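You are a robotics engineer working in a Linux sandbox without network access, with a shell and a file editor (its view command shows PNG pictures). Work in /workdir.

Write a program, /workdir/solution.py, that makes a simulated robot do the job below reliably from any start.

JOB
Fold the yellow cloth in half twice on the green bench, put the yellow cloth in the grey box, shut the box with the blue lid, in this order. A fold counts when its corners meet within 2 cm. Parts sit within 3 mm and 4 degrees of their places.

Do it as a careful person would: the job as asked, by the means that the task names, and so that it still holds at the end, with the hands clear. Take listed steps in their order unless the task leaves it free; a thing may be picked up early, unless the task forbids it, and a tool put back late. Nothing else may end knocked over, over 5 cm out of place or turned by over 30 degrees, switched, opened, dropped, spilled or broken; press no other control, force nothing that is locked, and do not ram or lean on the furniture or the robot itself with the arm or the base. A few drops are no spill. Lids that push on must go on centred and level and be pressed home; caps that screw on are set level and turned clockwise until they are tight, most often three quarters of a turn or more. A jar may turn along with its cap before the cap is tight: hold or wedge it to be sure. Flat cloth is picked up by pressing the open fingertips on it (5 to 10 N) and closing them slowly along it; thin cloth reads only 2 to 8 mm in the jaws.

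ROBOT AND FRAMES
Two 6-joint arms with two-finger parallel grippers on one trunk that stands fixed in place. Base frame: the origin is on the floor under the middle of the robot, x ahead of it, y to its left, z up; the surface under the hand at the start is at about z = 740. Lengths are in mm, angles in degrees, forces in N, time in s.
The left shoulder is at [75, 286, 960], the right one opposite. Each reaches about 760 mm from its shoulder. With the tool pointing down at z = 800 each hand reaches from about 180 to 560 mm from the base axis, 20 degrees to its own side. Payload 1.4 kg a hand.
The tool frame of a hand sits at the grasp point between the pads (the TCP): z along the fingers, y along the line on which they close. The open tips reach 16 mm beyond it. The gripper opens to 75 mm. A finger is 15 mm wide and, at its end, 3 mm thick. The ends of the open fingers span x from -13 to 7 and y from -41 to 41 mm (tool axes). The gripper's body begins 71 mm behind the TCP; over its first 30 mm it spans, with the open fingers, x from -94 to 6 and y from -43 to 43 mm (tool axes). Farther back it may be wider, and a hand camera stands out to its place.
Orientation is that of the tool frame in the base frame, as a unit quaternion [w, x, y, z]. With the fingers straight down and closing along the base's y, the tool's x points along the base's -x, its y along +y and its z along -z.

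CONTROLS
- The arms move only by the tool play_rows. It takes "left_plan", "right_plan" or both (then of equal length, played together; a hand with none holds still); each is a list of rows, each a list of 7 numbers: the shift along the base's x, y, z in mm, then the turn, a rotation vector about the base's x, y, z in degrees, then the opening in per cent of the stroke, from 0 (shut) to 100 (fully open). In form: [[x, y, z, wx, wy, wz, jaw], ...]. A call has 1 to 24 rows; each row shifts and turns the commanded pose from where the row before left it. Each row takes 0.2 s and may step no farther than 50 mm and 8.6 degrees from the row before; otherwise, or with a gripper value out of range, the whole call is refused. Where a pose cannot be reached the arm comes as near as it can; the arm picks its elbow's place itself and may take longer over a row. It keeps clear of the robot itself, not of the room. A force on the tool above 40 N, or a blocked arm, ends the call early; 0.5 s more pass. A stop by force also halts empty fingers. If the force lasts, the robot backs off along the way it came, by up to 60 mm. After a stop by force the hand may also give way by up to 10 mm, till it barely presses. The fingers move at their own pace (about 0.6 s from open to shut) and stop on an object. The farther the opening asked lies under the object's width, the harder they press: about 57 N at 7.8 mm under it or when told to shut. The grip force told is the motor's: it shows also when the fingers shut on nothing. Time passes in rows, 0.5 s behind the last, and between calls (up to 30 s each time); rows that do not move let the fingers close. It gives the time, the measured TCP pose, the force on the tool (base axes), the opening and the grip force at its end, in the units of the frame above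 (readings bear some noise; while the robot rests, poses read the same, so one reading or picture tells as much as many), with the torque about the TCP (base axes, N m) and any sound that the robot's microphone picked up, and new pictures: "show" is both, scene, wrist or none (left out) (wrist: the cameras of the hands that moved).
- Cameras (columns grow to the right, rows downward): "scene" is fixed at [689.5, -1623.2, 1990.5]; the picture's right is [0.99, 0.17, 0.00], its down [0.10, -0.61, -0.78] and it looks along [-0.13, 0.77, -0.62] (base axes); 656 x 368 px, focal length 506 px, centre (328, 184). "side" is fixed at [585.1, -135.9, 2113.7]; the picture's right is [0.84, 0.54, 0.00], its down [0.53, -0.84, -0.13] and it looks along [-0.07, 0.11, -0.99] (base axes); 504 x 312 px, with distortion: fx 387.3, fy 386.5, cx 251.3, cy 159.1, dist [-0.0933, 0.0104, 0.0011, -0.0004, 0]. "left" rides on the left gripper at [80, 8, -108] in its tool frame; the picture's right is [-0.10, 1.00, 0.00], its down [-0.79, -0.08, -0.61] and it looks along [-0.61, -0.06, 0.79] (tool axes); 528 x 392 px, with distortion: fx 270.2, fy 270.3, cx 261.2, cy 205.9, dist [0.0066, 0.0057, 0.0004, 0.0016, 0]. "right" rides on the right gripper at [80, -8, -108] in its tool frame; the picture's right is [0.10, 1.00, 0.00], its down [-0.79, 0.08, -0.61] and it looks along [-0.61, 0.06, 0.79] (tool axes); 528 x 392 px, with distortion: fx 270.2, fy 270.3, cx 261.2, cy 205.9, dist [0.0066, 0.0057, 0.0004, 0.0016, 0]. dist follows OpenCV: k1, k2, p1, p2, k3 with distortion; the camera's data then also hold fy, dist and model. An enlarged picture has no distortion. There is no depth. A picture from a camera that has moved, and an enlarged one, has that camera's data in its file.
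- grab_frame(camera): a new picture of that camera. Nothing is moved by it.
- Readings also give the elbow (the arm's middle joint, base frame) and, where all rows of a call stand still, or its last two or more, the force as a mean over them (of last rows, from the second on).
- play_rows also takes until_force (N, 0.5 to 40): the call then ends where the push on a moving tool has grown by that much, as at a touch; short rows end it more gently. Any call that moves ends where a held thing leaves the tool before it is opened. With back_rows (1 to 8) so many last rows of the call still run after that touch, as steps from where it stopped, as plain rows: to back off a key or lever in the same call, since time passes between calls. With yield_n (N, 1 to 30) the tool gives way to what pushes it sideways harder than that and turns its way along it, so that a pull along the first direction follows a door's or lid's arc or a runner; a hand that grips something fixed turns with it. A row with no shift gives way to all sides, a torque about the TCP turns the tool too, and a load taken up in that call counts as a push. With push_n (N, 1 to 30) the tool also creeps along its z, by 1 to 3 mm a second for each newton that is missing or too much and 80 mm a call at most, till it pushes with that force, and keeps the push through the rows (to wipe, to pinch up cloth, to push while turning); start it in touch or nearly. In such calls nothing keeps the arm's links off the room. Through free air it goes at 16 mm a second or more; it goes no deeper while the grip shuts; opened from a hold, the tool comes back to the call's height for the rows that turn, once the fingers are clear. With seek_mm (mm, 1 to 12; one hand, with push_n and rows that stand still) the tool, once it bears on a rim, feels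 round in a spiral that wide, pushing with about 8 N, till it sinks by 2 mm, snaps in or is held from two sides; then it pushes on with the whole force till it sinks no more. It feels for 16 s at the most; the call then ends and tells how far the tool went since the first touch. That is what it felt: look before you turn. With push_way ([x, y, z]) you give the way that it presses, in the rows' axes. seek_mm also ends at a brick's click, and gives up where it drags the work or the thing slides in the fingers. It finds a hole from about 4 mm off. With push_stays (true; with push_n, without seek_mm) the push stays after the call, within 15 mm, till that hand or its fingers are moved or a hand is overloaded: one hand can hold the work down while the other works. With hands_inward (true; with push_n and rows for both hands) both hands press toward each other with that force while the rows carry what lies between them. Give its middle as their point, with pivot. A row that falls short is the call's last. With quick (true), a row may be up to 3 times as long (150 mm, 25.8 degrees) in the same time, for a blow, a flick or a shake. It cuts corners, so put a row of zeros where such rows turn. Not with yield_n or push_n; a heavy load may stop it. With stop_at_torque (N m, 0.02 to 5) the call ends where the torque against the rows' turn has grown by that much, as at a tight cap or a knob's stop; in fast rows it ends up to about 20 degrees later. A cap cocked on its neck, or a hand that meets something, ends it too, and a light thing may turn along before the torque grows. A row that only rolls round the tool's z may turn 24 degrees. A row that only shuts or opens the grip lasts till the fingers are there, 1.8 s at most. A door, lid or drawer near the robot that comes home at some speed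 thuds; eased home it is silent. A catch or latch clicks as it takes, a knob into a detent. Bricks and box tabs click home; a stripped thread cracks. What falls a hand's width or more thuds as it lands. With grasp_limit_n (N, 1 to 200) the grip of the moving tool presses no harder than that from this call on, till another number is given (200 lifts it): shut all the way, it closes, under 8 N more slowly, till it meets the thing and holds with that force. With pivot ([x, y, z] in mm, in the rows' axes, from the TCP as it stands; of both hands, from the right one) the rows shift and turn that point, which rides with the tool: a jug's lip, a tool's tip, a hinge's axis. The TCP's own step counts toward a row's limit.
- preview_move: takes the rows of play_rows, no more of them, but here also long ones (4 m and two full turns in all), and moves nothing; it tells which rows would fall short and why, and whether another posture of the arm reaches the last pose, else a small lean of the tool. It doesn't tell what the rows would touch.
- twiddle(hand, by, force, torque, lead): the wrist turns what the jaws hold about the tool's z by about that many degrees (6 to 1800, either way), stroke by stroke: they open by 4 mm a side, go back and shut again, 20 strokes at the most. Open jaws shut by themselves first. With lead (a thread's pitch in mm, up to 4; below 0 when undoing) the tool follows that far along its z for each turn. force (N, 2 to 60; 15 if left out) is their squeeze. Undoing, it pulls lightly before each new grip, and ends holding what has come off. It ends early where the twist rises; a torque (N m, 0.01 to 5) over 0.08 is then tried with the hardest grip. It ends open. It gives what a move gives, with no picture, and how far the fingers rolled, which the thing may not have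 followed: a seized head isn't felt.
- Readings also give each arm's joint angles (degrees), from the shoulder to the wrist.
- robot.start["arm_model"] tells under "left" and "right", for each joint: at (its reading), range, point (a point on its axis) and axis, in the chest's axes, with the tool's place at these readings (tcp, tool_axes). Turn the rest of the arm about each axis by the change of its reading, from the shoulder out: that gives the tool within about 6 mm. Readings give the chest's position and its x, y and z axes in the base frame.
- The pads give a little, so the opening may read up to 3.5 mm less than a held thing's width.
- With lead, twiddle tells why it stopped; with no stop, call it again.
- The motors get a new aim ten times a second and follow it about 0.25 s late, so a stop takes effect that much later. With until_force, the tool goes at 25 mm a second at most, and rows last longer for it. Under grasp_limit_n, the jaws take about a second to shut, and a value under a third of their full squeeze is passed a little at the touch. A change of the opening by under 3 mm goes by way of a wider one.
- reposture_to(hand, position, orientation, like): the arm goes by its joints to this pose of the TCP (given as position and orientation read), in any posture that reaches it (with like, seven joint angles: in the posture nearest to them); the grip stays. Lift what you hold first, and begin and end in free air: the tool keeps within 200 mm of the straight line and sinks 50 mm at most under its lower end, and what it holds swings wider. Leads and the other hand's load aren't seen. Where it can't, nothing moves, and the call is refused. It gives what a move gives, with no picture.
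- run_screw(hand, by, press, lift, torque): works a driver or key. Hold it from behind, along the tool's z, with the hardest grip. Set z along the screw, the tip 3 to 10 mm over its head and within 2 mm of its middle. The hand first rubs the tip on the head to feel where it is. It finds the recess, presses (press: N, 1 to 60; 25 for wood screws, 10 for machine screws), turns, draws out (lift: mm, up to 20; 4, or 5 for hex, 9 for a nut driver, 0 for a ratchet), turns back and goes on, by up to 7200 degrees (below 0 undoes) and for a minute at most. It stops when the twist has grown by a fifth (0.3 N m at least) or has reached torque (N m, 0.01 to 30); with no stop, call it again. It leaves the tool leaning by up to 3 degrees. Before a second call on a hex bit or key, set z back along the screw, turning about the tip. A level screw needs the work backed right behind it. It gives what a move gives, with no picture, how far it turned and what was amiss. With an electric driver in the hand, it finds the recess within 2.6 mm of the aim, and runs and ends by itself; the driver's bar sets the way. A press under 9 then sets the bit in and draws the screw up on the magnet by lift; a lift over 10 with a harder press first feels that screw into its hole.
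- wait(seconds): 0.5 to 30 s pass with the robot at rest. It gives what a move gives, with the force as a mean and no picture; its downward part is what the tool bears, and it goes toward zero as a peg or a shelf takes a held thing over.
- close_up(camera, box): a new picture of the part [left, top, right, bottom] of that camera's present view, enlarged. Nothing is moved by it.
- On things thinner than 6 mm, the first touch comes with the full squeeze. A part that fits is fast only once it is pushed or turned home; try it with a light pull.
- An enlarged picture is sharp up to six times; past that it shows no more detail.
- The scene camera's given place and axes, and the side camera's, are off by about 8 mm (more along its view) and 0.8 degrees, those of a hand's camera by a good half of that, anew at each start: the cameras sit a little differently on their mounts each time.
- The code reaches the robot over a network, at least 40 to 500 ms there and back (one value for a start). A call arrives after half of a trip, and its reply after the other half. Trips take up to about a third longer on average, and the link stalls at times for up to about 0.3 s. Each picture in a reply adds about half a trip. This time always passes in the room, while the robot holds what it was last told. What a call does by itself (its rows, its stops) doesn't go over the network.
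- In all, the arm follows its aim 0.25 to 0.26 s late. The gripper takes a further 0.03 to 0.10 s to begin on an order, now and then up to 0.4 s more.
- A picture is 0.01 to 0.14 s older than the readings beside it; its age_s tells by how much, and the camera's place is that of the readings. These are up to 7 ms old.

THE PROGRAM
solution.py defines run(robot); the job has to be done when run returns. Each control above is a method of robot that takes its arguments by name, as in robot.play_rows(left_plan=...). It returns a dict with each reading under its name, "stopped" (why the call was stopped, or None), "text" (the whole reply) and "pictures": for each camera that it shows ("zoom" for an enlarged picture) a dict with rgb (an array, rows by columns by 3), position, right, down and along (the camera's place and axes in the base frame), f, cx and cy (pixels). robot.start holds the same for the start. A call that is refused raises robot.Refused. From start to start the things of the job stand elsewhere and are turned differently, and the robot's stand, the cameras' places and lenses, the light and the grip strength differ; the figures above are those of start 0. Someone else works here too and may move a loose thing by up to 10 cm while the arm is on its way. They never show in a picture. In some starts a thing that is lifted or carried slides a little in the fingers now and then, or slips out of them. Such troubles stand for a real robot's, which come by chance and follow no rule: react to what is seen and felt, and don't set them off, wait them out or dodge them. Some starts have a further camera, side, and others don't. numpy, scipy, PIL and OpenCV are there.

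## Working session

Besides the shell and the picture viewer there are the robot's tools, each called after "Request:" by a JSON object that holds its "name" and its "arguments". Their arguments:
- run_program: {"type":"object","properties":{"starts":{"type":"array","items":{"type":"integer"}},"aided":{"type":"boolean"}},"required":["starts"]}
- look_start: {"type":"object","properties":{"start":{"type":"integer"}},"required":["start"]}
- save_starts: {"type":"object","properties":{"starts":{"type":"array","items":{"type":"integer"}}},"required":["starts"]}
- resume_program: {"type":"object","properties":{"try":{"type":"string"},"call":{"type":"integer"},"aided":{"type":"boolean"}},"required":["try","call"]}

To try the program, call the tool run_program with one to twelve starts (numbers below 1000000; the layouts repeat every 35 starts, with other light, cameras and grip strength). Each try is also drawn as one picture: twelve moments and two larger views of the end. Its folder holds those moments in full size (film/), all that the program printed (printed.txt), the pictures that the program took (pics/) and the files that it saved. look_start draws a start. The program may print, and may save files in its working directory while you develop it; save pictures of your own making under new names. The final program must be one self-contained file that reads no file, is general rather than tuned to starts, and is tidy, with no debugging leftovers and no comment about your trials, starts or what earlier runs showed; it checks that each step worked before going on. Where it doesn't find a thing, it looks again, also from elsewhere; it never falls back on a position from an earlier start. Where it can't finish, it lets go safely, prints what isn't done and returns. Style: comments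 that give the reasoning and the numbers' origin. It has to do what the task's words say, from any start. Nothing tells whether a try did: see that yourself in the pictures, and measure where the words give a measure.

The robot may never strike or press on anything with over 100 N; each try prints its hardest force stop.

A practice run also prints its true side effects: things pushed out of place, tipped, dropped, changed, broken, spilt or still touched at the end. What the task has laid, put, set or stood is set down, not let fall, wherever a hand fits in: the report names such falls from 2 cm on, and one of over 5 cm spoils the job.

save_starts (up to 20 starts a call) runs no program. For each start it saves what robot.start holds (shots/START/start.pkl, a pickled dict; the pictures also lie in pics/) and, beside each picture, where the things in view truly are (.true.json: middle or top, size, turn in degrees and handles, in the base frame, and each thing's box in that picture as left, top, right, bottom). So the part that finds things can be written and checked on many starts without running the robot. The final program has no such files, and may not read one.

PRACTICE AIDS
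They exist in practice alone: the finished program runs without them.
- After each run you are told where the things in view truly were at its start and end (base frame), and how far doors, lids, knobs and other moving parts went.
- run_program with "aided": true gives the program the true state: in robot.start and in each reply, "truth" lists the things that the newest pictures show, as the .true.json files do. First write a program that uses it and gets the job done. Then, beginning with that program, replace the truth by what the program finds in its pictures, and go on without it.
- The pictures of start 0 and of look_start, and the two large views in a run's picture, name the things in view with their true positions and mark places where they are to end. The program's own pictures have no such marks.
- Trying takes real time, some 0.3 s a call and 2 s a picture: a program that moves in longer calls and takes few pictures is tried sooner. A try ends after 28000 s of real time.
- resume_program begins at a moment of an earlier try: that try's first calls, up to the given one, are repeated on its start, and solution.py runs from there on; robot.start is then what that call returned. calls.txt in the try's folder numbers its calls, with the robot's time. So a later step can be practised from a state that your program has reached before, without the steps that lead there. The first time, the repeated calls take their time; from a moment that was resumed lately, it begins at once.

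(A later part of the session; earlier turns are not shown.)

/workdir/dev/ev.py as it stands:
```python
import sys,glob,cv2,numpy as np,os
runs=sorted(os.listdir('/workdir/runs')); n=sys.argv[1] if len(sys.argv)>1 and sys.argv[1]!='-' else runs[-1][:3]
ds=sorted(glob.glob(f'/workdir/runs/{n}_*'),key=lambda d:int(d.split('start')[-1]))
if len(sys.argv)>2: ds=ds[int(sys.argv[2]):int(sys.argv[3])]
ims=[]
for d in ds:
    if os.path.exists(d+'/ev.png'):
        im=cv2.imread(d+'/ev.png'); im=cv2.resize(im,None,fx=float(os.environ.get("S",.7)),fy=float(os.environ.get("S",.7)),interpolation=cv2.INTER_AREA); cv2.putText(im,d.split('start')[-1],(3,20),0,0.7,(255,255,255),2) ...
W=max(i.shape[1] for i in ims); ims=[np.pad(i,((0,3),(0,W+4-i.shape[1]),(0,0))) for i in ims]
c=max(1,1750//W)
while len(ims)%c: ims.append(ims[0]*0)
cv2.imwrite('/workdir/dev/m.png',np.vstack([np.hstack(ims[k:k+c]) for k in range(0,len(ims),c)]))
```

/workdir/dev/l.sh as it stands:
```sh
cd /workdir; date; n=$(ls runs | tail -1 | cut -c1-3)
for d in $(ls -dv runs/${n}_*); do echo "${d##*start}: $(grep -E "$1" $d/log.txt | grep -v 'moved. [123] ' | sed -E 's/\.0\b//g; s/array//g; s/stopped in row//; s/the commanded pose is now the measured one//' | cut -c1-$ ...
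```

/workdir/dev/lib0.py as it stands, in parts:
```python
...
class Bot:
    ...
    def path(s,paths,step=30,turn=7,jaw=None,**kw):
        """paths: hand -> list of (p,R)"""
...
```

```bash
cd /workdir && cat src/dbg.py
```

```text
import pickle, builtins, time
np.set_printoptions(precision=1,suppress=True,linewidth=220,legacy='1.25')
_LOG=open('log.txt','w'); _N=[0]; _T={}
def note(*a): builtins.print(*[round(float(x),2) if isinstance(x,(float,np.floating)) else x for x in a],file=_LOG,flush=True)
def keep(rgb,tag):
    _N[0]+=1; cv2.imwrite(f'z{_N[0]:02d}_{tag}.png',rgb[...,::-1])
def snap(rig,arm,tag):
    v=rig.look(arm); keep(v.rgb,tag+'_'+arm.name[0]); return v
def show(rig,tag,arms=None,goal=None):
    for a in arms or rig.arms:
        g=''
        if goal: G=goal[a]; g=('err',a.tip()-G[0],turn_vector(a.pose()[1]@G[1].T))
        note(tag,a.name[0],rig.reply['time_s'],a.tip(),*g,'F',a.force,'w',a.width)
def zoom(rig,cam,P,mm,tag=''):
    p=rig.start0['pictures'][cam]
    c=View(p).pixels(P)[0]; r=mm*p['f']/np.linalg.norm(np.array(P)-p['position']); h,w=p['rgb'].shape[:2]
    rr=rig.robot.close_up(camera=cam,box=[int(max(0,c[0]-r)),int(max(0,c[1]-r*.7)),int(min(w,c[0]+r)),int(min(h,c[1]+r*.7))])
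    keep(rr['pictures']['zoom']['rgb'],tag)
def truth(rig,tag):
    r=rig.robot.grab_frame(camera='right')
    for t in r.get('truth',[]):
        if t['name'] in('blue lid','grey box'): note('  truth',tag,t['name'],t['centre'],t['yaw'],t['tilt'],t['foot_top_z'])
class Counter:
    def __init__(s,robot): s._r=robot; s.n=0; s.t=0
    def __getattr__(s,k):
        v=getattr(s._r,k)
        if callable(v) and k!='Refused':
            def f(**kw):
                s.n+=1; r=v(**kw); s.t=r.get('time_s',s.t)
                for t in r.get('truth',[]):
                    if 'centre' in t:
                        o=_T.get(t['name'])
                        if o is None or np.linalg.norm(np.array(o)-t['centre'])>(1.5 if t['name']=='grey box' else 8):
                            note('  [moved]',s.n,s.t,t['name'],t['centre'],t.get('yaw','')); _T[t['name']]=t['centre']
                snd=[l for l in r.get('text','').split('\n') if 'sound' in l or 'heard' in l]
                if snd: note('  [sound]',s.n,s.t,snd)
                return r
            return f
        return v
def begin(rig):
    rig.start0=rig.robot.start; rig.robot=Counter(rig.robot); note('cameras',rig.fixed)
def checkpoint(rig,name,**kw):
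    rig.hold(rig.arms[:1],[rig.arms[0].jaw])
    st={k:v for k,v in rig.start0.items()}; st['pictures']={c:{k:(v if k!='rgb' else np.zeros_like(v)) for k,v in p.items()} for c,p in st['pictures'].items()}
    pickle.dump(dict(start=st,arms=[(a.errors,a.command,a.jaw) for a in rig.arms],bench=rig.bench,free=rig.free,places=rig.places,n=rig.robot.n,kw=kw),open(f'{name}_{rig.robot.n}.ck','wb'))
    note('CHECKPOINT',name,'call',rig.robot.n)
def resume(robot):
    import base64,zlib,types
    d=pickle.loads(zlib.decompress(base64.b64decode(CK)))
    rig=Rig(types.SimpleNamespace(start=d['start'])); rig.robot=Counter(robot); rig.robot.n=d['n']; rig.bench=d['bench']; rig.reply=robot.start
    rig.start0=d['start']; rig.free=d['free']; rig.places=d['places']
    for a,(e,c,j) in zip(rig.arms,d['arms']): a.errors,a.command,a.jaw=e,c,j; a.read(robot.start); a.adrift=False
    return rig,d['kw']
def draw(rig,views,sheet,tag,marks=(),size=220):
    c=sheet.middle; g=np.stack(np.meshgrid(np.arange(size,-size,-1.),np.arange(size,-size,-1.),2.0,indexing='ij'),-1)[:,:,0]+c
    for v in views:
        px=v.pixels(g).reshape(2*size,2*size,2).astype(np.float32)
        im=cv2.remap(v.rgb,px[...,0],px[...,1],cv2.INTER_CUBIC)
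        P=lambda p:(int(size-(p[1]-c[1])),int(size-(p[0]-c[0])))
        for k in range(4):
            for t in np.linspace(0,1,21): cv2.circle(im,P(sheet.on_edge(k,t)),1,(255,0,0),-1)
        for m in marks: cv2.circle(im,P(m),3,(0,0,255),-1)
        keep(im,tag+'_'+(v.arm.name[0] if v.arm else 'f'))
def closeup(rig,arm,P,tag,z=3,half=45,step=.2):
    v=View(rig.start0['pictures'][arm.name],arm); c=v.pixels(P)[0]
    r=half*1.5*v.focal/np.linalg.norm(P-v.place)
    box=[int(max(0,c[0]-r)),int(max(0,c[1]-r)),int(min(528,c[0]+r)),int(min(392,c[1]+r))]
    if box[2]-box[0]<20 or box[3]-box[1]<20: return
    pic=rig.robot.close_up(camera=arm.name,box=box)['pictures']['zoom']; w=View(pic,arm)
    ax=np.arange(half,-half,-step); g=np.stack(np.meshgrid(ax,ax,z,indexing='ij'),-1)[:,:,0]+P
    px=w.pixels(g).reshape(len(ax),len(ax),2).astype(np.float32); im=cv2.remap(w.rgb,px[...,0],px[...,1],cv2.INTER_CUBIC)
    n=int(10/step); im=np.clip(im.astype(np.float32)*2.6-1.6*cv2.GaussianBlur(im,(0,0),1.2/step),0,255).astype(np.uint8); im[n//2::n,n//2::n]=(255,0,0); im[n//2+1::n,n//2::n]=(255,0,0); im[n//2::n,n//2+1::n]=(255,0,0); im[n//2+1::n,n//2+1::n]=(255,0,0); keep(im,tag)
def corner_views(rig,sheet,folds,loose):
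    if not folds: return
    k=sheet.facing(loose); P=sorted((sheet.corners[k],sheet.corners[(k+1)%4]),key=lambda p:-p[1])
    if folds==1:
        goals={a:viewpoint(a,p,240,-30*a.side,-5,14) for a,p in zip(rig.arms,P)}
        view_from(rig,goals)
        for a,p in zip(rig.arms,P): closeup(rig,a,p,'Xc1',half=35)
    else:
        a=rig.right
        rig.travel({rig.left:rig.home(rig.left),a:viewpoint(a,sheet.middle+[-10,0,0],320,0,-12,18)},75)
        closeup(rig,a,sheet.middle,'Xpacket',half=110,step=.4)
        side=getattr(rig,'open_side',None)
        if side:
            a=rig.left if side>0 else rig.right; w=rig.way; o=np.cross(UP,w)*side; C=max(sheet.corners,key=lambda p:p@(w+o))
            rig.travel({rig.right:rig.home(rig.right)})
            rig.travel(eased({a:(C-25*w+10*o+45*UP,hand_axes(bearing(w)-80*side,25))}),75)
            v=View(rig.start0['pictures'][a.name],a); c=v.pixels(C)[0]; r=35*v.focal/np.linalg.norm(C-v.place)
            pic=rig.robot.close_up(camera=a.name,box=[int(max(0,c[0]-r)),int(max(0,c[1]-r)),int(min(528,c[0]+r)),int(min(392,c[1]+r))])['pictures']['zoom']
            im=pic['rgb'].copy(); w=View(pic,a)
            for p in w.pixels([C+i*rig.way+j*o+4*UP for i in range(-40,41,10) for j in range(-40,41,10)]): cv2.circle(im,(int(p[0]),int(p[1])),2,(255,0,0),-1)
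            keep(im[::-1,::-1],'Xside')
def box_view(rig):
    a=rig.right; B=rig.places['box']
    rig.travel({a:viewpoint(a,B+[-10,0,-30],330,0,-12,18)},75)
    closeup(rig,a,B+[0,0,-41],'Xbox',half=105,step=.4)
def underside(rig,P):
    pass
def tipzoom(rig,arm,tag,w=70):
    v=View(rig.start0['pictures'][arm.name],arm); c=v.pixels(arm.tip())[0]
    pic=rig.robot.close_up(camera=arm.name,box=[int(c[0]-w*1.1),int(max(0,c[1]-w*1.2)),int(c[0]+w*1.1),int(min(392,c[1]+w*0.7))])['pictures']['zoom']
    keep(pic['rgb'][::-1,::-1],tag+'_'+arm.name[0])
LAYOUTS={0: [379.0, -26.0, 392.0, 344.0], 1: [479.0, -72.0, 436.0, 246.0], 2: [447.0, -26.0, 412.0, 326.0], 3: [392.0, 21.0, 432.0, 356.0], 4: [375.0, 2.0, 519.0, 420.0], 5: [485.0, -31.0, 489.0, 315.0], 6: [558.0, -131.0, 626.0, 242.0], 7: [515.0, -38.0, 479.0, 251.0], 8: [514.0, -42.0, 570.0, 317.0], 9: [396.0, -46.0, 459.0, 301.0], 10: [380.0, -56.0, 454.0, 301.0], 11: [448.0, -67.0, 377.0, 327.0], 12: [458.0, -19.0, 472.0, 371.0], 13: [426.0, -17.0, 504.0, 355.0], 14: [416.0, -40.0, 440.0, 389.0], 15: [434.0, -15.0, 448.0, 346.0], 16: [424.0, -136.0, 404.0, 256.0], 17: [499.0, -89.0, 532.0, 323.0], 18: [547.0, -85.0, 544.0, 221.0], 19: [464.0, -10.0, 498.0, 382.0], 20: [449.0, 33.0, 538.0, 372.0], 21: [493.0, -42.0, 443.0, 329.0], 22: [412.0, -37.0, 371.0, 266.0], 23: [369.0, -37.0, 507.0, 324.0], 24: [454.0, -19.0, 629.0, 313.0], 25: [417.0, -14.0, 407.0, 409.0], 26: [469.0, -140.0, 509.0, 220.0], 27: [583.0, 47.0, 559.0, 362.0], 28: [524.0, 39.0, 567.0, 370.0], 29: [447.0, -70.0, 516.0, 322.0], 30: [489.0, -28.0, 411.0, 296.0], 31: [427.0, -10.0, 512.0, 299.0], 32: [478.0, -69.0, 513.0, 307.0], 33: [400.0, 29.0, 527.0, 418.0], 34: [455.0, -25.0, 583.0, 277.0]}
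def which(robot):
    if 'truth' not in robot.start: return -1
    t={k['name']:k for k in robot.start['truth']}; c=[*t['yellow cloth']['centre'][:2],*t['blue lid']['centre'][:2]]
    return min(LAYOUTS,key=lambda n:np.abs(np.array(LAYOUTS[n])-c).sum())

def rect(rig,arm,C,u,w,half,step,z=3,sharp=True):
    """rectified close-up round C; picture up = u, picture left = w"""
    v=View(rig.start0['pictures'][arm.name],arm); px=v.pixels([C+a*half*u+b*half*w for a in(-1,1) for b in(-1,1)])
    box=np.r_[np.maximum(px.min(0)-2,0),np.minimum(px.max(0)+2,[528,392])].astype(int).tolist(); n=int(2*half/step)
    if box[2]-box[0]<12 or box[3]-box[1]<12: return np.zeros((n,n,3),np.uint8)
    z_=View(rig.robot.close_up(camera=arm.name,box=box)['pictures']['zoom'],arm)
    ax=half-step*np.arange(n); g=C+ax[:,None,None]*u+ax[None,:,None]*w+z*UP
    px=z_.pixels(g).reshape(n,n,2).astype(np.float32); im=cv2.remap(z_.rgb,px[...,0],px[...,1],cv2.INTER_CUBIC)
    im=np.clip(im.astype(np.float32)*2.4-1.4*cv2.GaussianBlur(im,(0,0),5),0,255).astype(np.uint8)
    for a in np.arange(5,2*half,10):
        for b in np.arange(5,2*half,10): i,j=int(a/step),int(b/step); im[i:i+2,j:j+2]=(255,0,0)
    return im
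_E=[]
def ev_add(im):
    _E.append(cv2.resize(im,(int(300*im.shape[1]/im.shape[0]),300),interpolation=cv2.INTER_AREA)); cv2.imwrite('ev.png',np.hstack(_E)[...,::-1])
def ev_strip(rig,s):
    a=rig.left; k=s.facing(heading(135)); n=s.normals[k]; al=np.cross(n,UP); ims=[]
    rig.travel({rig.right:rig.home(rig.right),a:viewpoint(a,s.on_edge(k)+10*n,250,bearing(-n),0,14)},75)
    for C in (s.corners[k]-8*al,s.on_edge(k),s.corners[(k+1)%4]+8*al): ims.append(rect(rig,a,C-5*n,al,n,25,.25,2))
    ev_add(np.vstack(ims))
def ev_packet(rig,s):
    a=rig.right; f=P['final']; X=heading(f); Y=heading(90+f)
    rig.travel({rig.left:rig.home(rig.left),a:viewpoint(a,s.middle+[0,-20,0],330,0,-12,18)},75)
    ev_add(rect(rig,a,s.middle,X,Y,105,.5))
    a=rig.left; C=max(s.corners,key=lambda p:p@(X+Y)); rig.travel({rig.right:rig.home(rig.right)})
    rig.travel(eased({a:(C-25*X+10*Y+45*UP,hand_axes(-100+f,22))}),75)
    ev_add(rect(rig,a,C-12*X-12*Y,X,Y,35,.2))
def ev_box(rig):
    a=rig.right; B=rig.places['box'][0]-41*UP; Y=heading(90)
    rig.travel({a:viewpoint(a,B+[-10,0,10],330,0,-12,18)},75)
    ev_add(rect(rig,a,B,AHEAD,Y,105,.5))
    C=np.array([66 if P['spine']==1 else -66,66,0])
    rig.travel({a:viewpoint(a,B+C,200,0,-22,14)},75)
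    ev_add(rect(rig,a,B+C,AHEAD,Y,35,.2))
def hang(rig,f,drop):
    if not P.get('stages'): return
    a=rig.left; X=heading(f); Y=heading(f+90); C=a.tip()+15*Y-drop*UP
    v=View(rig.start0['pictures'][a.name],a); c=v.pixels(C)[0]; r=45*v.focal/np.linalg.norm(C-v.place)
    pic=rig.robot.close_up(camera=a.name,box=[int(max(0,c[0]-r)),int(max(0,c[1]-r)),int(min(528,c[0]+r)),int(min(392,c[1]+r))])['pictures']['zoom']
    ev_add(pic['rgb'])
def stage(rig,f,d):
    if not P.get('stages'): return
    a=rig.left; X=heading(f); Y=heading(f+90); C=a.tip()*[1,1,0]+UP*rig.bench+d*X
    ev_add(rect(rig,a,C,X,Y,45,.25))
def ez(rig,arm,w=95):
    if not P.get('ez'): return
    v=View(rig.start0['pictures'][arm.name],arm); c=v.pixels(arm.tip())[0]
    pic=rig.robot.close_up(camera=arm.name,box=[int(c[0]-w),int(max(0,c[1]-w*1.3)),int(c[0]+w),int(min(392,c[1]+w*0.7))])['pictures']['zoom']
    ev_add(pic['rgb'])
def ev_packet(rig,s,B=None):
    a=rig.right; f=0 if B is not None else P['final']; X=heading(f); Y=heading(90+f); M=s.middle if B is None else B
    rig.travel({rig.left:rig.home(rig.left),a:viewpoint(a,M+[0,-10,0],330,0,-12,18)},75)
    ev_add(rect(rig,a,M,X,Y,105,.5))
    C=max(s.corners,key=lambda p:p@(X+Y))-10*(X+Y) if B is None else B+68*(X-Y)
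    rig.travel({a:viewpoint(a,C,200,30 if B is None else -30,-15,18)},75)
    ev_add(rect(rig,a,C,X,Y,35,.2,5))
def ev_box(rig): ev_packet(rig,None,rig.places['box'][0]-41*UP)
def cz(rig,arm,C,mm):
    v=View(rig.start0['pictures'][arm.name],arm); c=v.pixels(C)[0]; r=mm*v.focal/np.linalg.norm(C-v.place)
    box=[int(max(0,c[0]-r)),int(max(0,c[1]-r)),int(min(528,c[0]+r)),int(min(392,c[1]+r))]
    if box[2]-box[0]<12 or box[3]-box[1]<12: return ev_add(np.zeros((300,300,3),np.uint8))
    pic=rig.robot.close_up(camera=arm.name,box=box)['pictures']['zoom']; im=pic['rgb']; w=View(pic,arm)
    im=np.clip(im.astype(np.float32)*2.4-1.4*cv2.GaussianBlur(im,(0,0),5),0,255).astype(np.uint8)
    L=int(20*w.focal/np.linalg.norm(C-w.place)); im[-14:-10,10:10+L]=(255,0,0); ev_add(im)
def ev_fin(rig,way):
    if not P.get('fin'): return
    a=rig.left; C=rig.right.tip()+18*heading(way)
    for d,yaw,tilt in((150,way-105,35),(150,way-90,35),(180,way-90,35),(180,way-75,30)):
        g={a:(C-d*heading(yaw)+10*UP,hand_axes(yaw,tilt))}
        if a.reaches(*g[a]) and rig.allows([g]): break
    rig.travel(g,75); cz(rig,a,C,45); rig.travel({a:rig.home(a)})
def ev_spike(rig,C):
    a=rig.left; yaw=-70; rig.travel({rig.right:rig.home(rig.right)})
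    g=eased({a:(C-70*heading(yaw)+35*UP,hand_axes(yaw,38))})
    rig.travel(raised(g,60),75); rig.move([g],80); cz(rig,a,C+10*UP,45); _E[-1]=_E[-1][::-1,::-1]; rig.move([raised(g,80)],80); rig.travel({a:rig.home(a)})
def overhead(rig,M,tag):
    p=rig.start0['pictures']['side']; c=View(p).pixels(M)[0]; r=135*p['f']/np.linalg.norm(M-p['position'])
    v=View(rig.robot.close_up(camera='side',box=[int(c[0]-r),int(c[1]-r),int(c[0]+r),int(c[1]+r)])['pictures']['zoom'])
    ax=110-.5*np.arange(440); g=M+ax[:,None,None]*AHEAD+ax[None,:,None]*heading(90)+8*UP
    px=v.pixels(g).reshape(440,440,2).astype(np.float32); cv2.imwrite(f'o_{tag}.png',cv2.remap(v.rgb,px[...,0],px[...,1],cv2.INTER_CUBIC)[...,::-1])
def relays(rig,site,size,span,path):
    if not P.get('relays'): return path
    import json
    def pic(n,v):
        overhead(rig,(rig.left.tip()+rig.right.tip())/2*[1,1,0]+UP*rig.bench+75*AHEAD,n); note('RELAY',json.dumps([n,v,rig.left.width,rig.right.width]))
    pic(0,{}); base=dict(P); R=np.random.default_rng(int(abs(rig.start0['pictures']['scene']['position'][0])*1000)+P.get('seed',0))
    for n in range(1,P['count']+1):
        for _ in range(6):
            v={k:x[R.integers(len(x))] for k,x in P['relays'].items()}
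            P.update(base); P.update(v); path=strip_path(rig,site,size,span)
            up=[pair(rig,site+[x,0,z],0,span,(24,24),22) for x,z in((-20,70),(30,130),(70,175))]
            if rig.allows([eased(p) for p in up+path]): break
        else: break
        carry(rig,up+[path[0]],100)
        carry(rig,path[1:],P['speed']); pic(n,v)
    return path
D=dict(off=1.5,lean1=10,drag1=30,push=15,down=6,oi=4,si=7,far=12,near=28,opening=38,force=6,pull=0,lean2=45,rehigh=10,extra=4,reopen=54,deep=22,drag=90,skim=30,low=16,diag=-10,off2=0,final=0,slope=10,askew=0,relow=6,reshift=8,entry=-45,out=200,hang=170,cross=62,end=78,wiggle=0,twist=0,slack=0,
       depth=34,gtilt=8,gforce=6,ltilt=22,htilt=18,fwd=14,peel=0.3,glow=8,length=175,trail=40,bdrag=30,deeper=0,reopen2=75,fin=1,steps=(9,),slide=1,lean0=22,slope0=0,mid=34,slope2=0,tiltl=24,tiltr=24,twistl=0,speed=50)
def low_view(rig,a,C,direction,dist=170,high=85,mm=42):
    best=None
    for dd in (0,8,16,24,32):
      d=direction+dd*(1 if direction<-90 else 0)*a.side
      for yaw in d+np.array([0,15,-15,25,-25,32,-32]):
        for tilt in (30,20,38,10,0):
            rot=hand_axes(yaw,tilt); cam=C*[1,1,0]+UP*(rig.bench+high)-dist*heading(d); tip=cam+rot@(TIP-a.mount[0])
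            if tip[2]<rig.bench+32: cam=cam+UP*(rig.bench+32-tip[2]); tip=cam+rot@(TIP-a.mount[0])
            l=(C-cam)@(rot@a.mount[1]); u,v=l[:2]/l[2]
            if l[2]>0 and abs(u)<.72 and -.55<v<.1 and a.reaches(tip,rot,4):
                c=dd*2+cam[2]-rig.bench-high
                if best is None or c<best[0]: best=c,tip,rot
    if best is None: return ev_add(np.zeros((300,450,3),np.uint8))
    g={a:best[1:]}; rig.travel(raised(g,50),75); rig.move([g],90)
    v=View(rig.start0['pictures'][a.name],a); c=v.pixels(C+10*UP)[0]; r=mm*v.focal/((C-v.place)@v.axes[:,2])*1.2
    box=[int(max(0,c[0]-r)),int(max(0,c[1]-r)),int(min(528,c[0]+r)),int(min(392,c[1]+r))]
    w=View(rig.robot.close_up(camera=a.name,box=box)['pictures']['zoom'],a)
    s=unit(C+10*UP-w.place); R=unit(np.cross(s,UP)); U=np.cross(R,s); st=.18
    g_=C+10*UP+(mm-st*np.arange(int(2*mm/st)))[None,:,None]*-R+(27-st*np.arange(300))[:,None,None]*U
    px=w.pixels(g_).reshape(*g_.shape[:2],2).astype(np.float32); im=cv2.remap(w.rgb,px[...,0],px[...,1],cv2.INTER_CUBIC)
    im=np.clip(im.astype(np.float32)*2.6-1.6*cv2.GaussianBlur(im,(0,0),6),0,255).astype(np.uint8)
    for k in range(0,im.shape[1]-2,1):
        if int(k*st/10)!=int((k+1)*st/10): im[-12:,k:k+2]=(255,0,0); im[:6,k:k+2]=(255,0,0)
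    cv2.putText(im,f'{bearing(s):.0f} {np.degrees(np.arcsin(-s[2])):.0f}',(im.shape[1]-90,24),0,.6,(255,255,255),1)
    ev_add(im); rig.move([raised(g,60)],90)
def ev_corner(rig,s):
    a=rig.left; X=heading(P['final']); Y=heading(P['final']+90); C=max(s.corners,key=lambda p:p@(X+Y))-10*(X+Y)
    rig.travel({rig.right:rig.home(rig.right),a:rig.home(a)})
    overhead(rig,s.middle,'e'); im=cv2.imread('o_e.png')[...,::-1]; ev_add(np.clip(im*3.-2.*cv2.GaussianBlur(im,(0,0),3),0,255).astype(np.uint8))
    low_view(rig,a,C,-90+P['final']); rig.travel({a:rig.home(a)})

def ev_strip(rig,s):
    a=rig.left; k=s.facing(heading(135)); n=s.normals[k]; al=np.cross(n,UP); ims=[]
    rig.travel({rig.right:rig.home(rig.right),a:viewpoint(a,s.on_edge(k)+10*n,250,bearing(-n),0,14)},75)
    for C in (s.corners[k]-8*al,s.on_edge(k),s.corners[(k+1)%4]+8*al): ims.append(rect(rig,a,C-5*n,al,n,25,.25,2))
    ev_add(np.hstack([i[:,:140] for i in ims]))

D.update(sa=0,sb=0,sc=0,slope1=0,skim1=15,mid1=30,low1=16,slack1=0,slack1a=0,twist1=0,toe1=0,speed1=50)
def over_tile(rig,M,u,w,half=32,step=.4):
    p=rig.start0['pictures']['side']; c=View(p).pixels(M)[0]; r=80*p['f']/np.linalg.norm(M-p['position'])
    v=View(rig.robot.close_up(camera='side',box=[int(c[0]-r),int(c[1]-r),int(c[0]+r),int(c[1]+r)])['pictures']['zoom'])
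    G=lambda M,h,st:(M+(h-st*np.arange(int(2*h/st)))[:,None,None]*u+(h-st*np.arange(int(2*h/st)))[None,:,None]*w+3*UP)
    g=G(M,55,1.); y=v.at(v.yellow,v.pixels(g)).reshape(g.shape[:2]); pts=g[y]
    if len(pts): M=M+(np.percentile((pts-M)@u,99)-14)*u+(np.percentile((pts-M)@w,99)-14)*w
    g=G(M,half,step); px=v.pixels(g).reshape(*g.shape[:2],2).astype(np.float32); im=cv2.remap(v.rgb,px[...,0],px[...,1],cv2.INTER_CUBIC)
    return np.clip(im*3.5-2.5*cv2.GaussianBlur(im,(0,0),4),0,255).astype(np.uint8)
def strip_pic(rig,site,angle,size,tag):
    w=-heading(angle); al=heading(angle+90); M=site+w*size/4
    a=over_tile(rig,M+al*(size/2-10),al,w); b=over_tile(rig,M-al*(size/2-10),-al,w)
    im=np.vstack([a,b[::-1]]); cv2.putText(im,tag,(2,165),0,.45,(255,255,255),1); _N[0]+=1; cv2.imwrite(f's_{_N[0]:02d}.png',im[...,::-1])
def relays1(rig,site,angle,size,span,path):
    if not P.get('relays1'): return path
    strip_pic(rig,site,angle,size,'base'); base=dict(P)
    for v in P['relays1']:
        P.update(base); P.update(v); path=strip_laying(rig,site,angle,size,span)
        up=[pair(rig,site+x*heading(angle)+z*UP,angle,span,(10,10)) for x,z in((20,70),(-30,130),(-70,185))]
        if not rig.allows([eased(p) for p in up+path]): note('SKIP',v); continue
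        carry(rig,up+[path[0]],100)
        carry(rig,path[1:],P['speed1']); strip_pic(rig,site,angle,size,','.join(f'{k}={x}' for k,x in v.items()))
    return path

D.update(toes=(32,-16),toes2=(0,0),sa=20,sb=10,slope1=-15,open1=36,offs=(0.5,-1),reshift=-1,reopen=54,depth=32,steps=(0,8,7,6),all4=5.1,final=0,push=15)
class Done(BaseException): pass
def setup(rig):
    global P
    robot=rig.robot; begin(rig); V=VAR.get(which(robot),{}); R=np.random.default_rng(int(abs(robot.start['pictures']['scene']['position'][0])*1000)); V={**{k:v[R.integers(len(v))] for k,v in VAR.get('rand',{}).items()},**V}; P={**D,**VAR.get('all',{}),**V}; note('VAR',V)
def stage(rig,n,x):
    if n==1 and P.get('evs'): ev_strip(rig,x)
    if n==2:
        ev_corner(rig,x)
        if P.get('only2'): raise Done
    if n==3:
        grip,way=x; a=rig.right; M=rig.places['cloth']; rig.travel({a:rig.home(a)}); overhead(rig,M,'q'); im=cv2.imread('o_q.png')[...,::-1]; ev_add(np.clip(im*3.-2.*cv2.GaussianBlur(im,(0,0),3),0,255).astype(np.uint8))
        if P.get('spike'): ev_spike(rig,grip+18*heading(way))
        rig.travel(eased({a:(grip+70*UP,hand_axes(way,10))}),65)
    if n==4:
        ev_box(rig)
        if P.get('only4'): raise Done
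def tz(rig, arm, C=None, mm=42):
    C = arm.tip() * [1, 1, 0] + (rig.bench + 8) * UP if C is None else C
    v=View(rig.start0['pictures'][arm.name],arm); c=v.pixels(C)[0]; r=mm*v.focal/((C-v.place)@v.axes[:,2])
    pic=rig.robot.close_up(camera=arm.name,box=[int(max(0,c[0]-r)),int(max(0,c[1]-r*.75)),int(min(528,c[0]+r)),int(min(392,c[1]+r*.75))])['pictures']['zoom']; im=pic['rgb']
    im=np.clip(im.astype(np.float32)*2.6-1.6*cv2.GaussianBlur(im,(0,0),5),0,255).astype(np.uint8); ev_add(im[::-1,::-1])

D.update(i=13,f=4,h=25,slope=0,near=30,twist=0,slack=0)
def relays(rig,site,span,path):
    if not P.get('relays'): return path
    def pic(tag):
        im=over_tile(rig,site+rig.size/4*np.array([1,1,0])-[10,10,0],AHEAD,heading(90),30,.4); cv2.putText(im,tag,(2,145),0,.4,(255,255,255),1); _N[0]+=1; cv2.imwrite(f's_{_N[0]:02d}.png',im[...,::-1])
    pic('first'); base=dict(P)
    for v in P['relays']:
        P.update(base); P.update(v); path=packet_laying(rig,site,span)
        up=[pair(rig,site+[x,0,z],0,span,(24,24),22) for x,z in((-20,70),(30,120),(70,150))]
        if not rig.allows([eased(p) for p in up+path]): note('SKIP',v); _N[0]+=1; cv2.imwrite(f's_{_N[0]:02d}.png',np.zeros((150,150,3),np.uint8)); continue
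        carry(rig,up+[path[0]],100)
        carry(rig,path[1:],50); pic(','.join(f'{k}={x}' for k,x in v.items()))
    return path

D.update(along=0,skew=0,ptoes=(0,0))
def ev_corner(rig,s):
    a=rig.left; X=AHEAD; Y=heading(90); C=max(s.corners,key=lambda p:p@(X+Y))-10*(X+Y)
    rig.travel({rig.right:rig.home(rig.right),a:rig.home(a)})
    overhead(rig,s.middle,'e'); im=cv2.imread('o_e.png')[...,::-1]; ev_add(np.clip(im*3.-2.*cv2.GaussianBlur(im,(0,0),3),0,255).astype(np.uint8))
    im=over_tile(rig,C,X,Y,30,.2)
    for k in range(25,300,50):
        for j in range(25,300,50): im[k:k+3,j:j+3]=(255,0,0)
    ev_add(im)
    low_view(rig,a,C,-90); rig.travel({a:rig.home(a)})

D.update(m=1)
def ev_corner(rig,s):
    m=P['m']; a=rig.arms[m<0]; X=AHEAD; Y=heading(90*m); C=max(s.corners,key=lambda p:p@(X+Y))-10*(X+Y)
    rig.travel({b:rig.home(b) for b in rig.arms})
    overhead(rig,s.middle,'e'); im=cv2.imread('o_e.png')[:,::m,::-1]; ev_add(np.clip(im*3.-2.*cv2.GaussianBlur(im,(0,0),3),0,255).astype(np.uint8))
    im=over_tile(rig,C,X,Y,30,.2)
    for k in range(25,300,50):
        for j in range(25,300,50): im[k:k+3,j:j+3]=(255,0,0)
    ev_add(im)
    if P.get('low',1): low_view(rig,a,C,-90*m,150,95); _E[-1]=_E[-1][:,::m]; rig.travel({a:rig.home(a)})
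D.update(open2=75)

D.update(short=12,diag=0,drag=70,i=24,sa=0,sb=0,slope1=0,toes=(0,0))
def strip_pic(rig,site,angle,tag):
    size=rig.size; w=heading(angle); al=heading(angle+90); M=site+w*size/4
    a=over_tile(rig,M+al*(size/2-10),al,w,30); b=over_tile(rig,M-al*(size/2-10),-al,w,30)
    im=np.vstack([a,b[::-1]]); cv2.putText(im,tag,(2,155),0,.45,(255,255,255),1); _N[0]+=1; cv2.imwrite(f's_{_N[0]:02d}.png',im[...,::-1]); return im
def relays1(rig,site,angle,span,path):
    if not P.get('relays1'): return path
    strip_pic(rig,site,angle,'base'); base=dict(P)
    for tag,v in list(P['relays1'].items())+[('last',{})]:
        P.update(base); P.update(v); new=strip_laying(rig,site,angle,span)
        up=[pair(rig,site-x*heading(angle)+z*UP,angle,span,(10,10)) for x,z in((20,70),(-30,130),(-70,185))]
        if not rig.allows([eased(p) for p in up+new]): note('SKIP',v); _N[0]+=1; cv2.imwrite(f's_{_N[0]:02d}.png',np.zeros((300,150,3),np.uint8)); continue
        path=new; carry(rig,up+[path[0]],100)
        carry(rig,path[1:],50); strip_pic(rig,site,angle,tag)
    return path
def grid(im):
    for k in range(25,300,50):
        for j in range(25,300,50): im[k:k+3,j:j+3]=(255,0,0)
    return im
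def ev_strip(rig,s):
    rig.travel({b:rig.home(b) for b in rig.arms}); ev_add(strip_pic(rig,s.middle,bearing(s.normals[s.facing(heading(-45))]),'free'))
def ev_corner(rig,s):
    a=rig.right; X=AHEAD; Y=heading(-90); C=max(s.corners,key=lambda p:p@(X+Y))-10*(X+Y)
    rig.travel({b:rig.home(b) for b in rig.arms})
    overhead(rig,s.middle,'e'); im=cv2.imread('o_e.png')[...,::-1]; ev_add(np.clip(im*3.-2.*cv2.GaussianBlur(im,(0,0),3),0,255).astype(np.uint8))
    ev_add(grid(over_tile(rig,C,X,Y,30,.2)[:,::-1].copy()))
    if P.get('low',1): low_view(rig,a,C,105,140,95,32); rig.travel({a:rig.home(a)})
```

```bash
cd /workdir && W=110 bash dev/l.sh 'TROUBLE|^extent|VAR|^span|gather|^corner|in box|seat miss|END|^edge again'; S=.66 python3 dev/ev.py - 0 6
```

```text
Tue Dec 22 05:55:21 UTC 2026
1: VAR {'i': 16}|extent [127, 129, 131, 130] [2.3, 2.1]|edge again left 1.7|edge again right 3.8|span 123.34 146.34|extents [119, 116] 2.8 2.5|TROUBLE fold the fingers did not get both layers|
2: VAR {'i': 16}|extent [125, 128, 132, 132] [2, 1.4]|edge again left 8.29|edge again right -3.1|span 120.73 143.73|extents [124] 2.5 3.1|
3: VAR {'i': 16}|extent [128, None, 129, 130] [2.1, 2]|edge again left 8.68|edge again right -6.05|span 120.51 143.51|extents [138, 119] 2.5 2.4|TROUBLE fold the fingers did not get both layers|
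4: VAR {'i': 16}|extent [128, 130, 131, 129] [2.3, 2.3]|edge again left 6.25|edge again right 2.84|span 122.67 145.67|extents [117, 116] 3.4 3.2|
8: VAR {'i': 23}|extent [124, 126, 129, None] [2, 2.2]|edge again left 1.43|edge again right 2.99|span 119.56 149.56|extents [145] 0 2.2|TROUBLE fold the fingers did not get both layers|
9: VAR {'i': 23}|extent [128, 130, None, None] [2.3, 3.1]|edge again left 5.08|edge again right 4.96|span 114.08 144.08|extents [119, 117] 3.1 3.3|
10: VAR {'i': 23}|extent [128, 131, 132, 130] [3.3, 2.9]|edge again left 7.68|edge again right -2.9|span 110.83 140.83|extents [126, 124] 3.5 3.3|
12: VAR {'i': 23}|extent [124, 127, 129, 128] [2.6, 2.5]|edge again left 4.33|edge again right 2.86|span 115.95 145.95|extents [122, 134] 3 2.3|TROUBLE fold the fingers did not get both layers|
13: VAR {'i': 30, 'near': 34}|extent [125, 127, 131, 130] [2.5, 2.9]|edge again left 8.44|edge again right 4.78|span 105.79 142.79|extents [120] 3.2 3|
14: VAR {'i': 30, 'near': 34}|extent [128, 129, 132, 132] [2.5, 2.1]|edge again left 6.62|edge again right 4.71|span 106.64 143.64|extents [112] 4.4 7.1|
22: VAR {'i': 30, 'near': 34}|extent [129, 130, 130, 131] [2.3, 2.5]|edge again left 7.45|edge again right 2.44|span 109.04 146.04|extents [124, 139] 8.4 9.3|
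23: VAR {'i': 30, 'near': 34}|extent [127, 129, 131, 131] [2.5, 2.6]|edge again left 6.7|edge again right -2.74|span 105.55 142.55|extents [126, 136] 4.7 3.3|
```

View /workdir/dev/m.png

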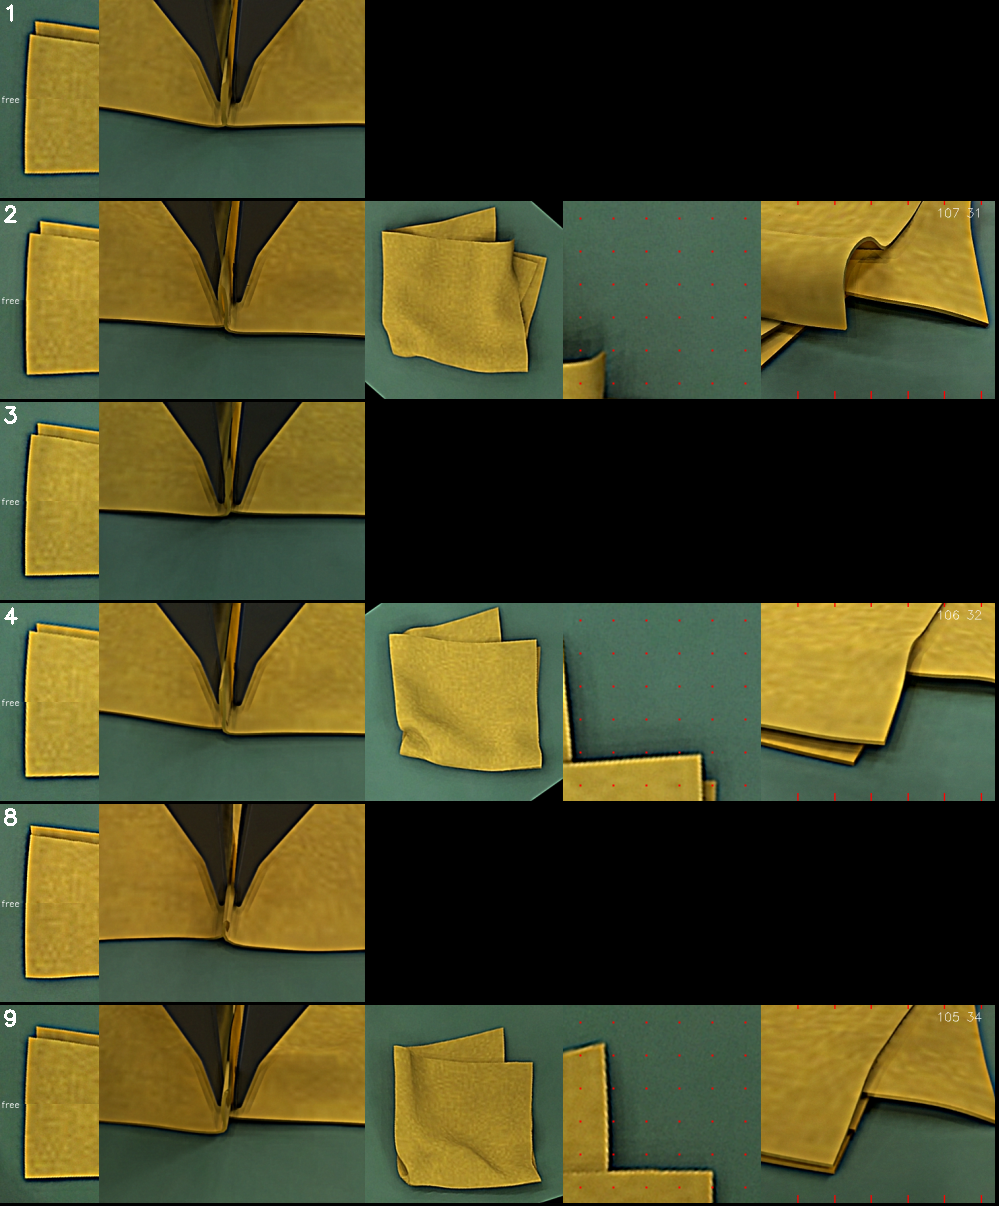

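```bash
cd /workdir && S=.66 python3 dev/ev.py - 6 12
```

```text
(no output)
```

View /workdir/dev/m.png

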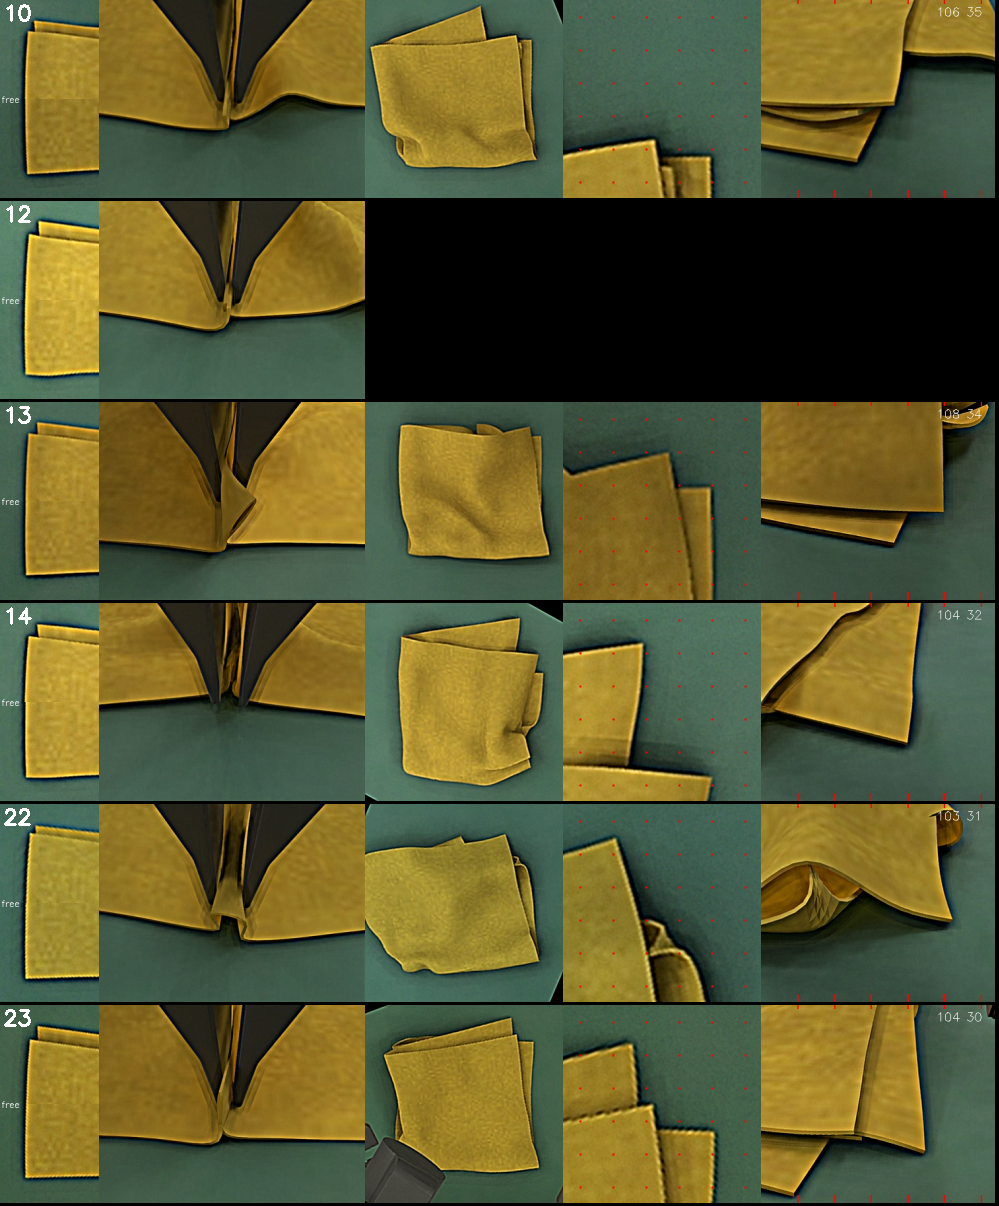

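```bash
cd /workdir && ls runs | cut -c1-3 | uniq -c | tr '\n' ' '; ls runs/089_start1 runs/082_start1 2>/dev/null | head -60; python3 - <<'E'
import glob,cv2,numpy as np
R=[]
for n in ('082','083','087','088','089'):
    ims=[]
    for d in sorted(glob.glob(f'/workdir/runs/{n}_*'),key=lambda d:int(d.split('start')[-1])):
        f=d+'/o_e.png'
        import os
        if os.path.exists(f):
            o=cv2.imread(f); o=np.clip(o*3.-2.*cv2.GaussianBlur(o,(0,0),3),0,255).astype(np.uint8); o=cv2.resize(o,(220,220),interpolation=cv2.INTER_AREA); cv2.putText(o,n+':'+d.split('start')[-1],(3,14),0,.5,(255,255,255),1); ims.append(o)
    R+=ims
R=R[:48]
while len(R)%8: R.append(R[0]*0)
cv2.imwrite('/workdir/dev/m.png',np.vstack([np.hstack(R[k:k+8]) for k in range(0,len(R),8)]))
E
```

```text
      1 003       2 004       1 005       1 006       1 007       1 008       1 009       1 010       1 011       2 012       1 013       1 014       1 015       1 016       4 017       1 018       1 019       1 020       8 021       8 022       6 023       6 024       8 025       6 026       8 027       6 028       1 029       1 030       6 031       6 032       6 033       1 034       1 035       1 036       1 037       1 038       1 039       1 040       6 041       6 042       6 043       6 044       1 045       1 046       6 047       1 048       6 049       6 050       6 051       8 052       8 053       6 054       7 055       7 056      12 057       8 058      12 059      10 060      10 061      10 062      10 063      10 064      12 065      10 066      10 067       6 068      10 069      10 070       1 071       6 072      12 073      12 074      12 075      12 076      12 077      12 078      12 079      12 080      12 081      12 082       7 083      12 084      12 085      12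 086      12 087      12 088      12 089      12 090 runs/082_start1:
calls.txt
ev.png
film
film.png
log.txt
o_e.png
o_q.png
pics
printed.txt
solution.py
z01_inspect_l.png
z02_inspect_r.png
z03_inspect_l.png
z04_inspect_r.png
z05_locate.png
z06_inspect_l.png
z07_inspect_r.png

runs/089_start1:
calls.txt
ev.png
film
film.png
log.txt
pics
printed.txt
solution.py
z01_inspect_l.png
z02_inspect_r.png
z03_inspect_l.png
z04_inspect_r.png
z05_inspect_l.png
z06_inspect_r.png
```

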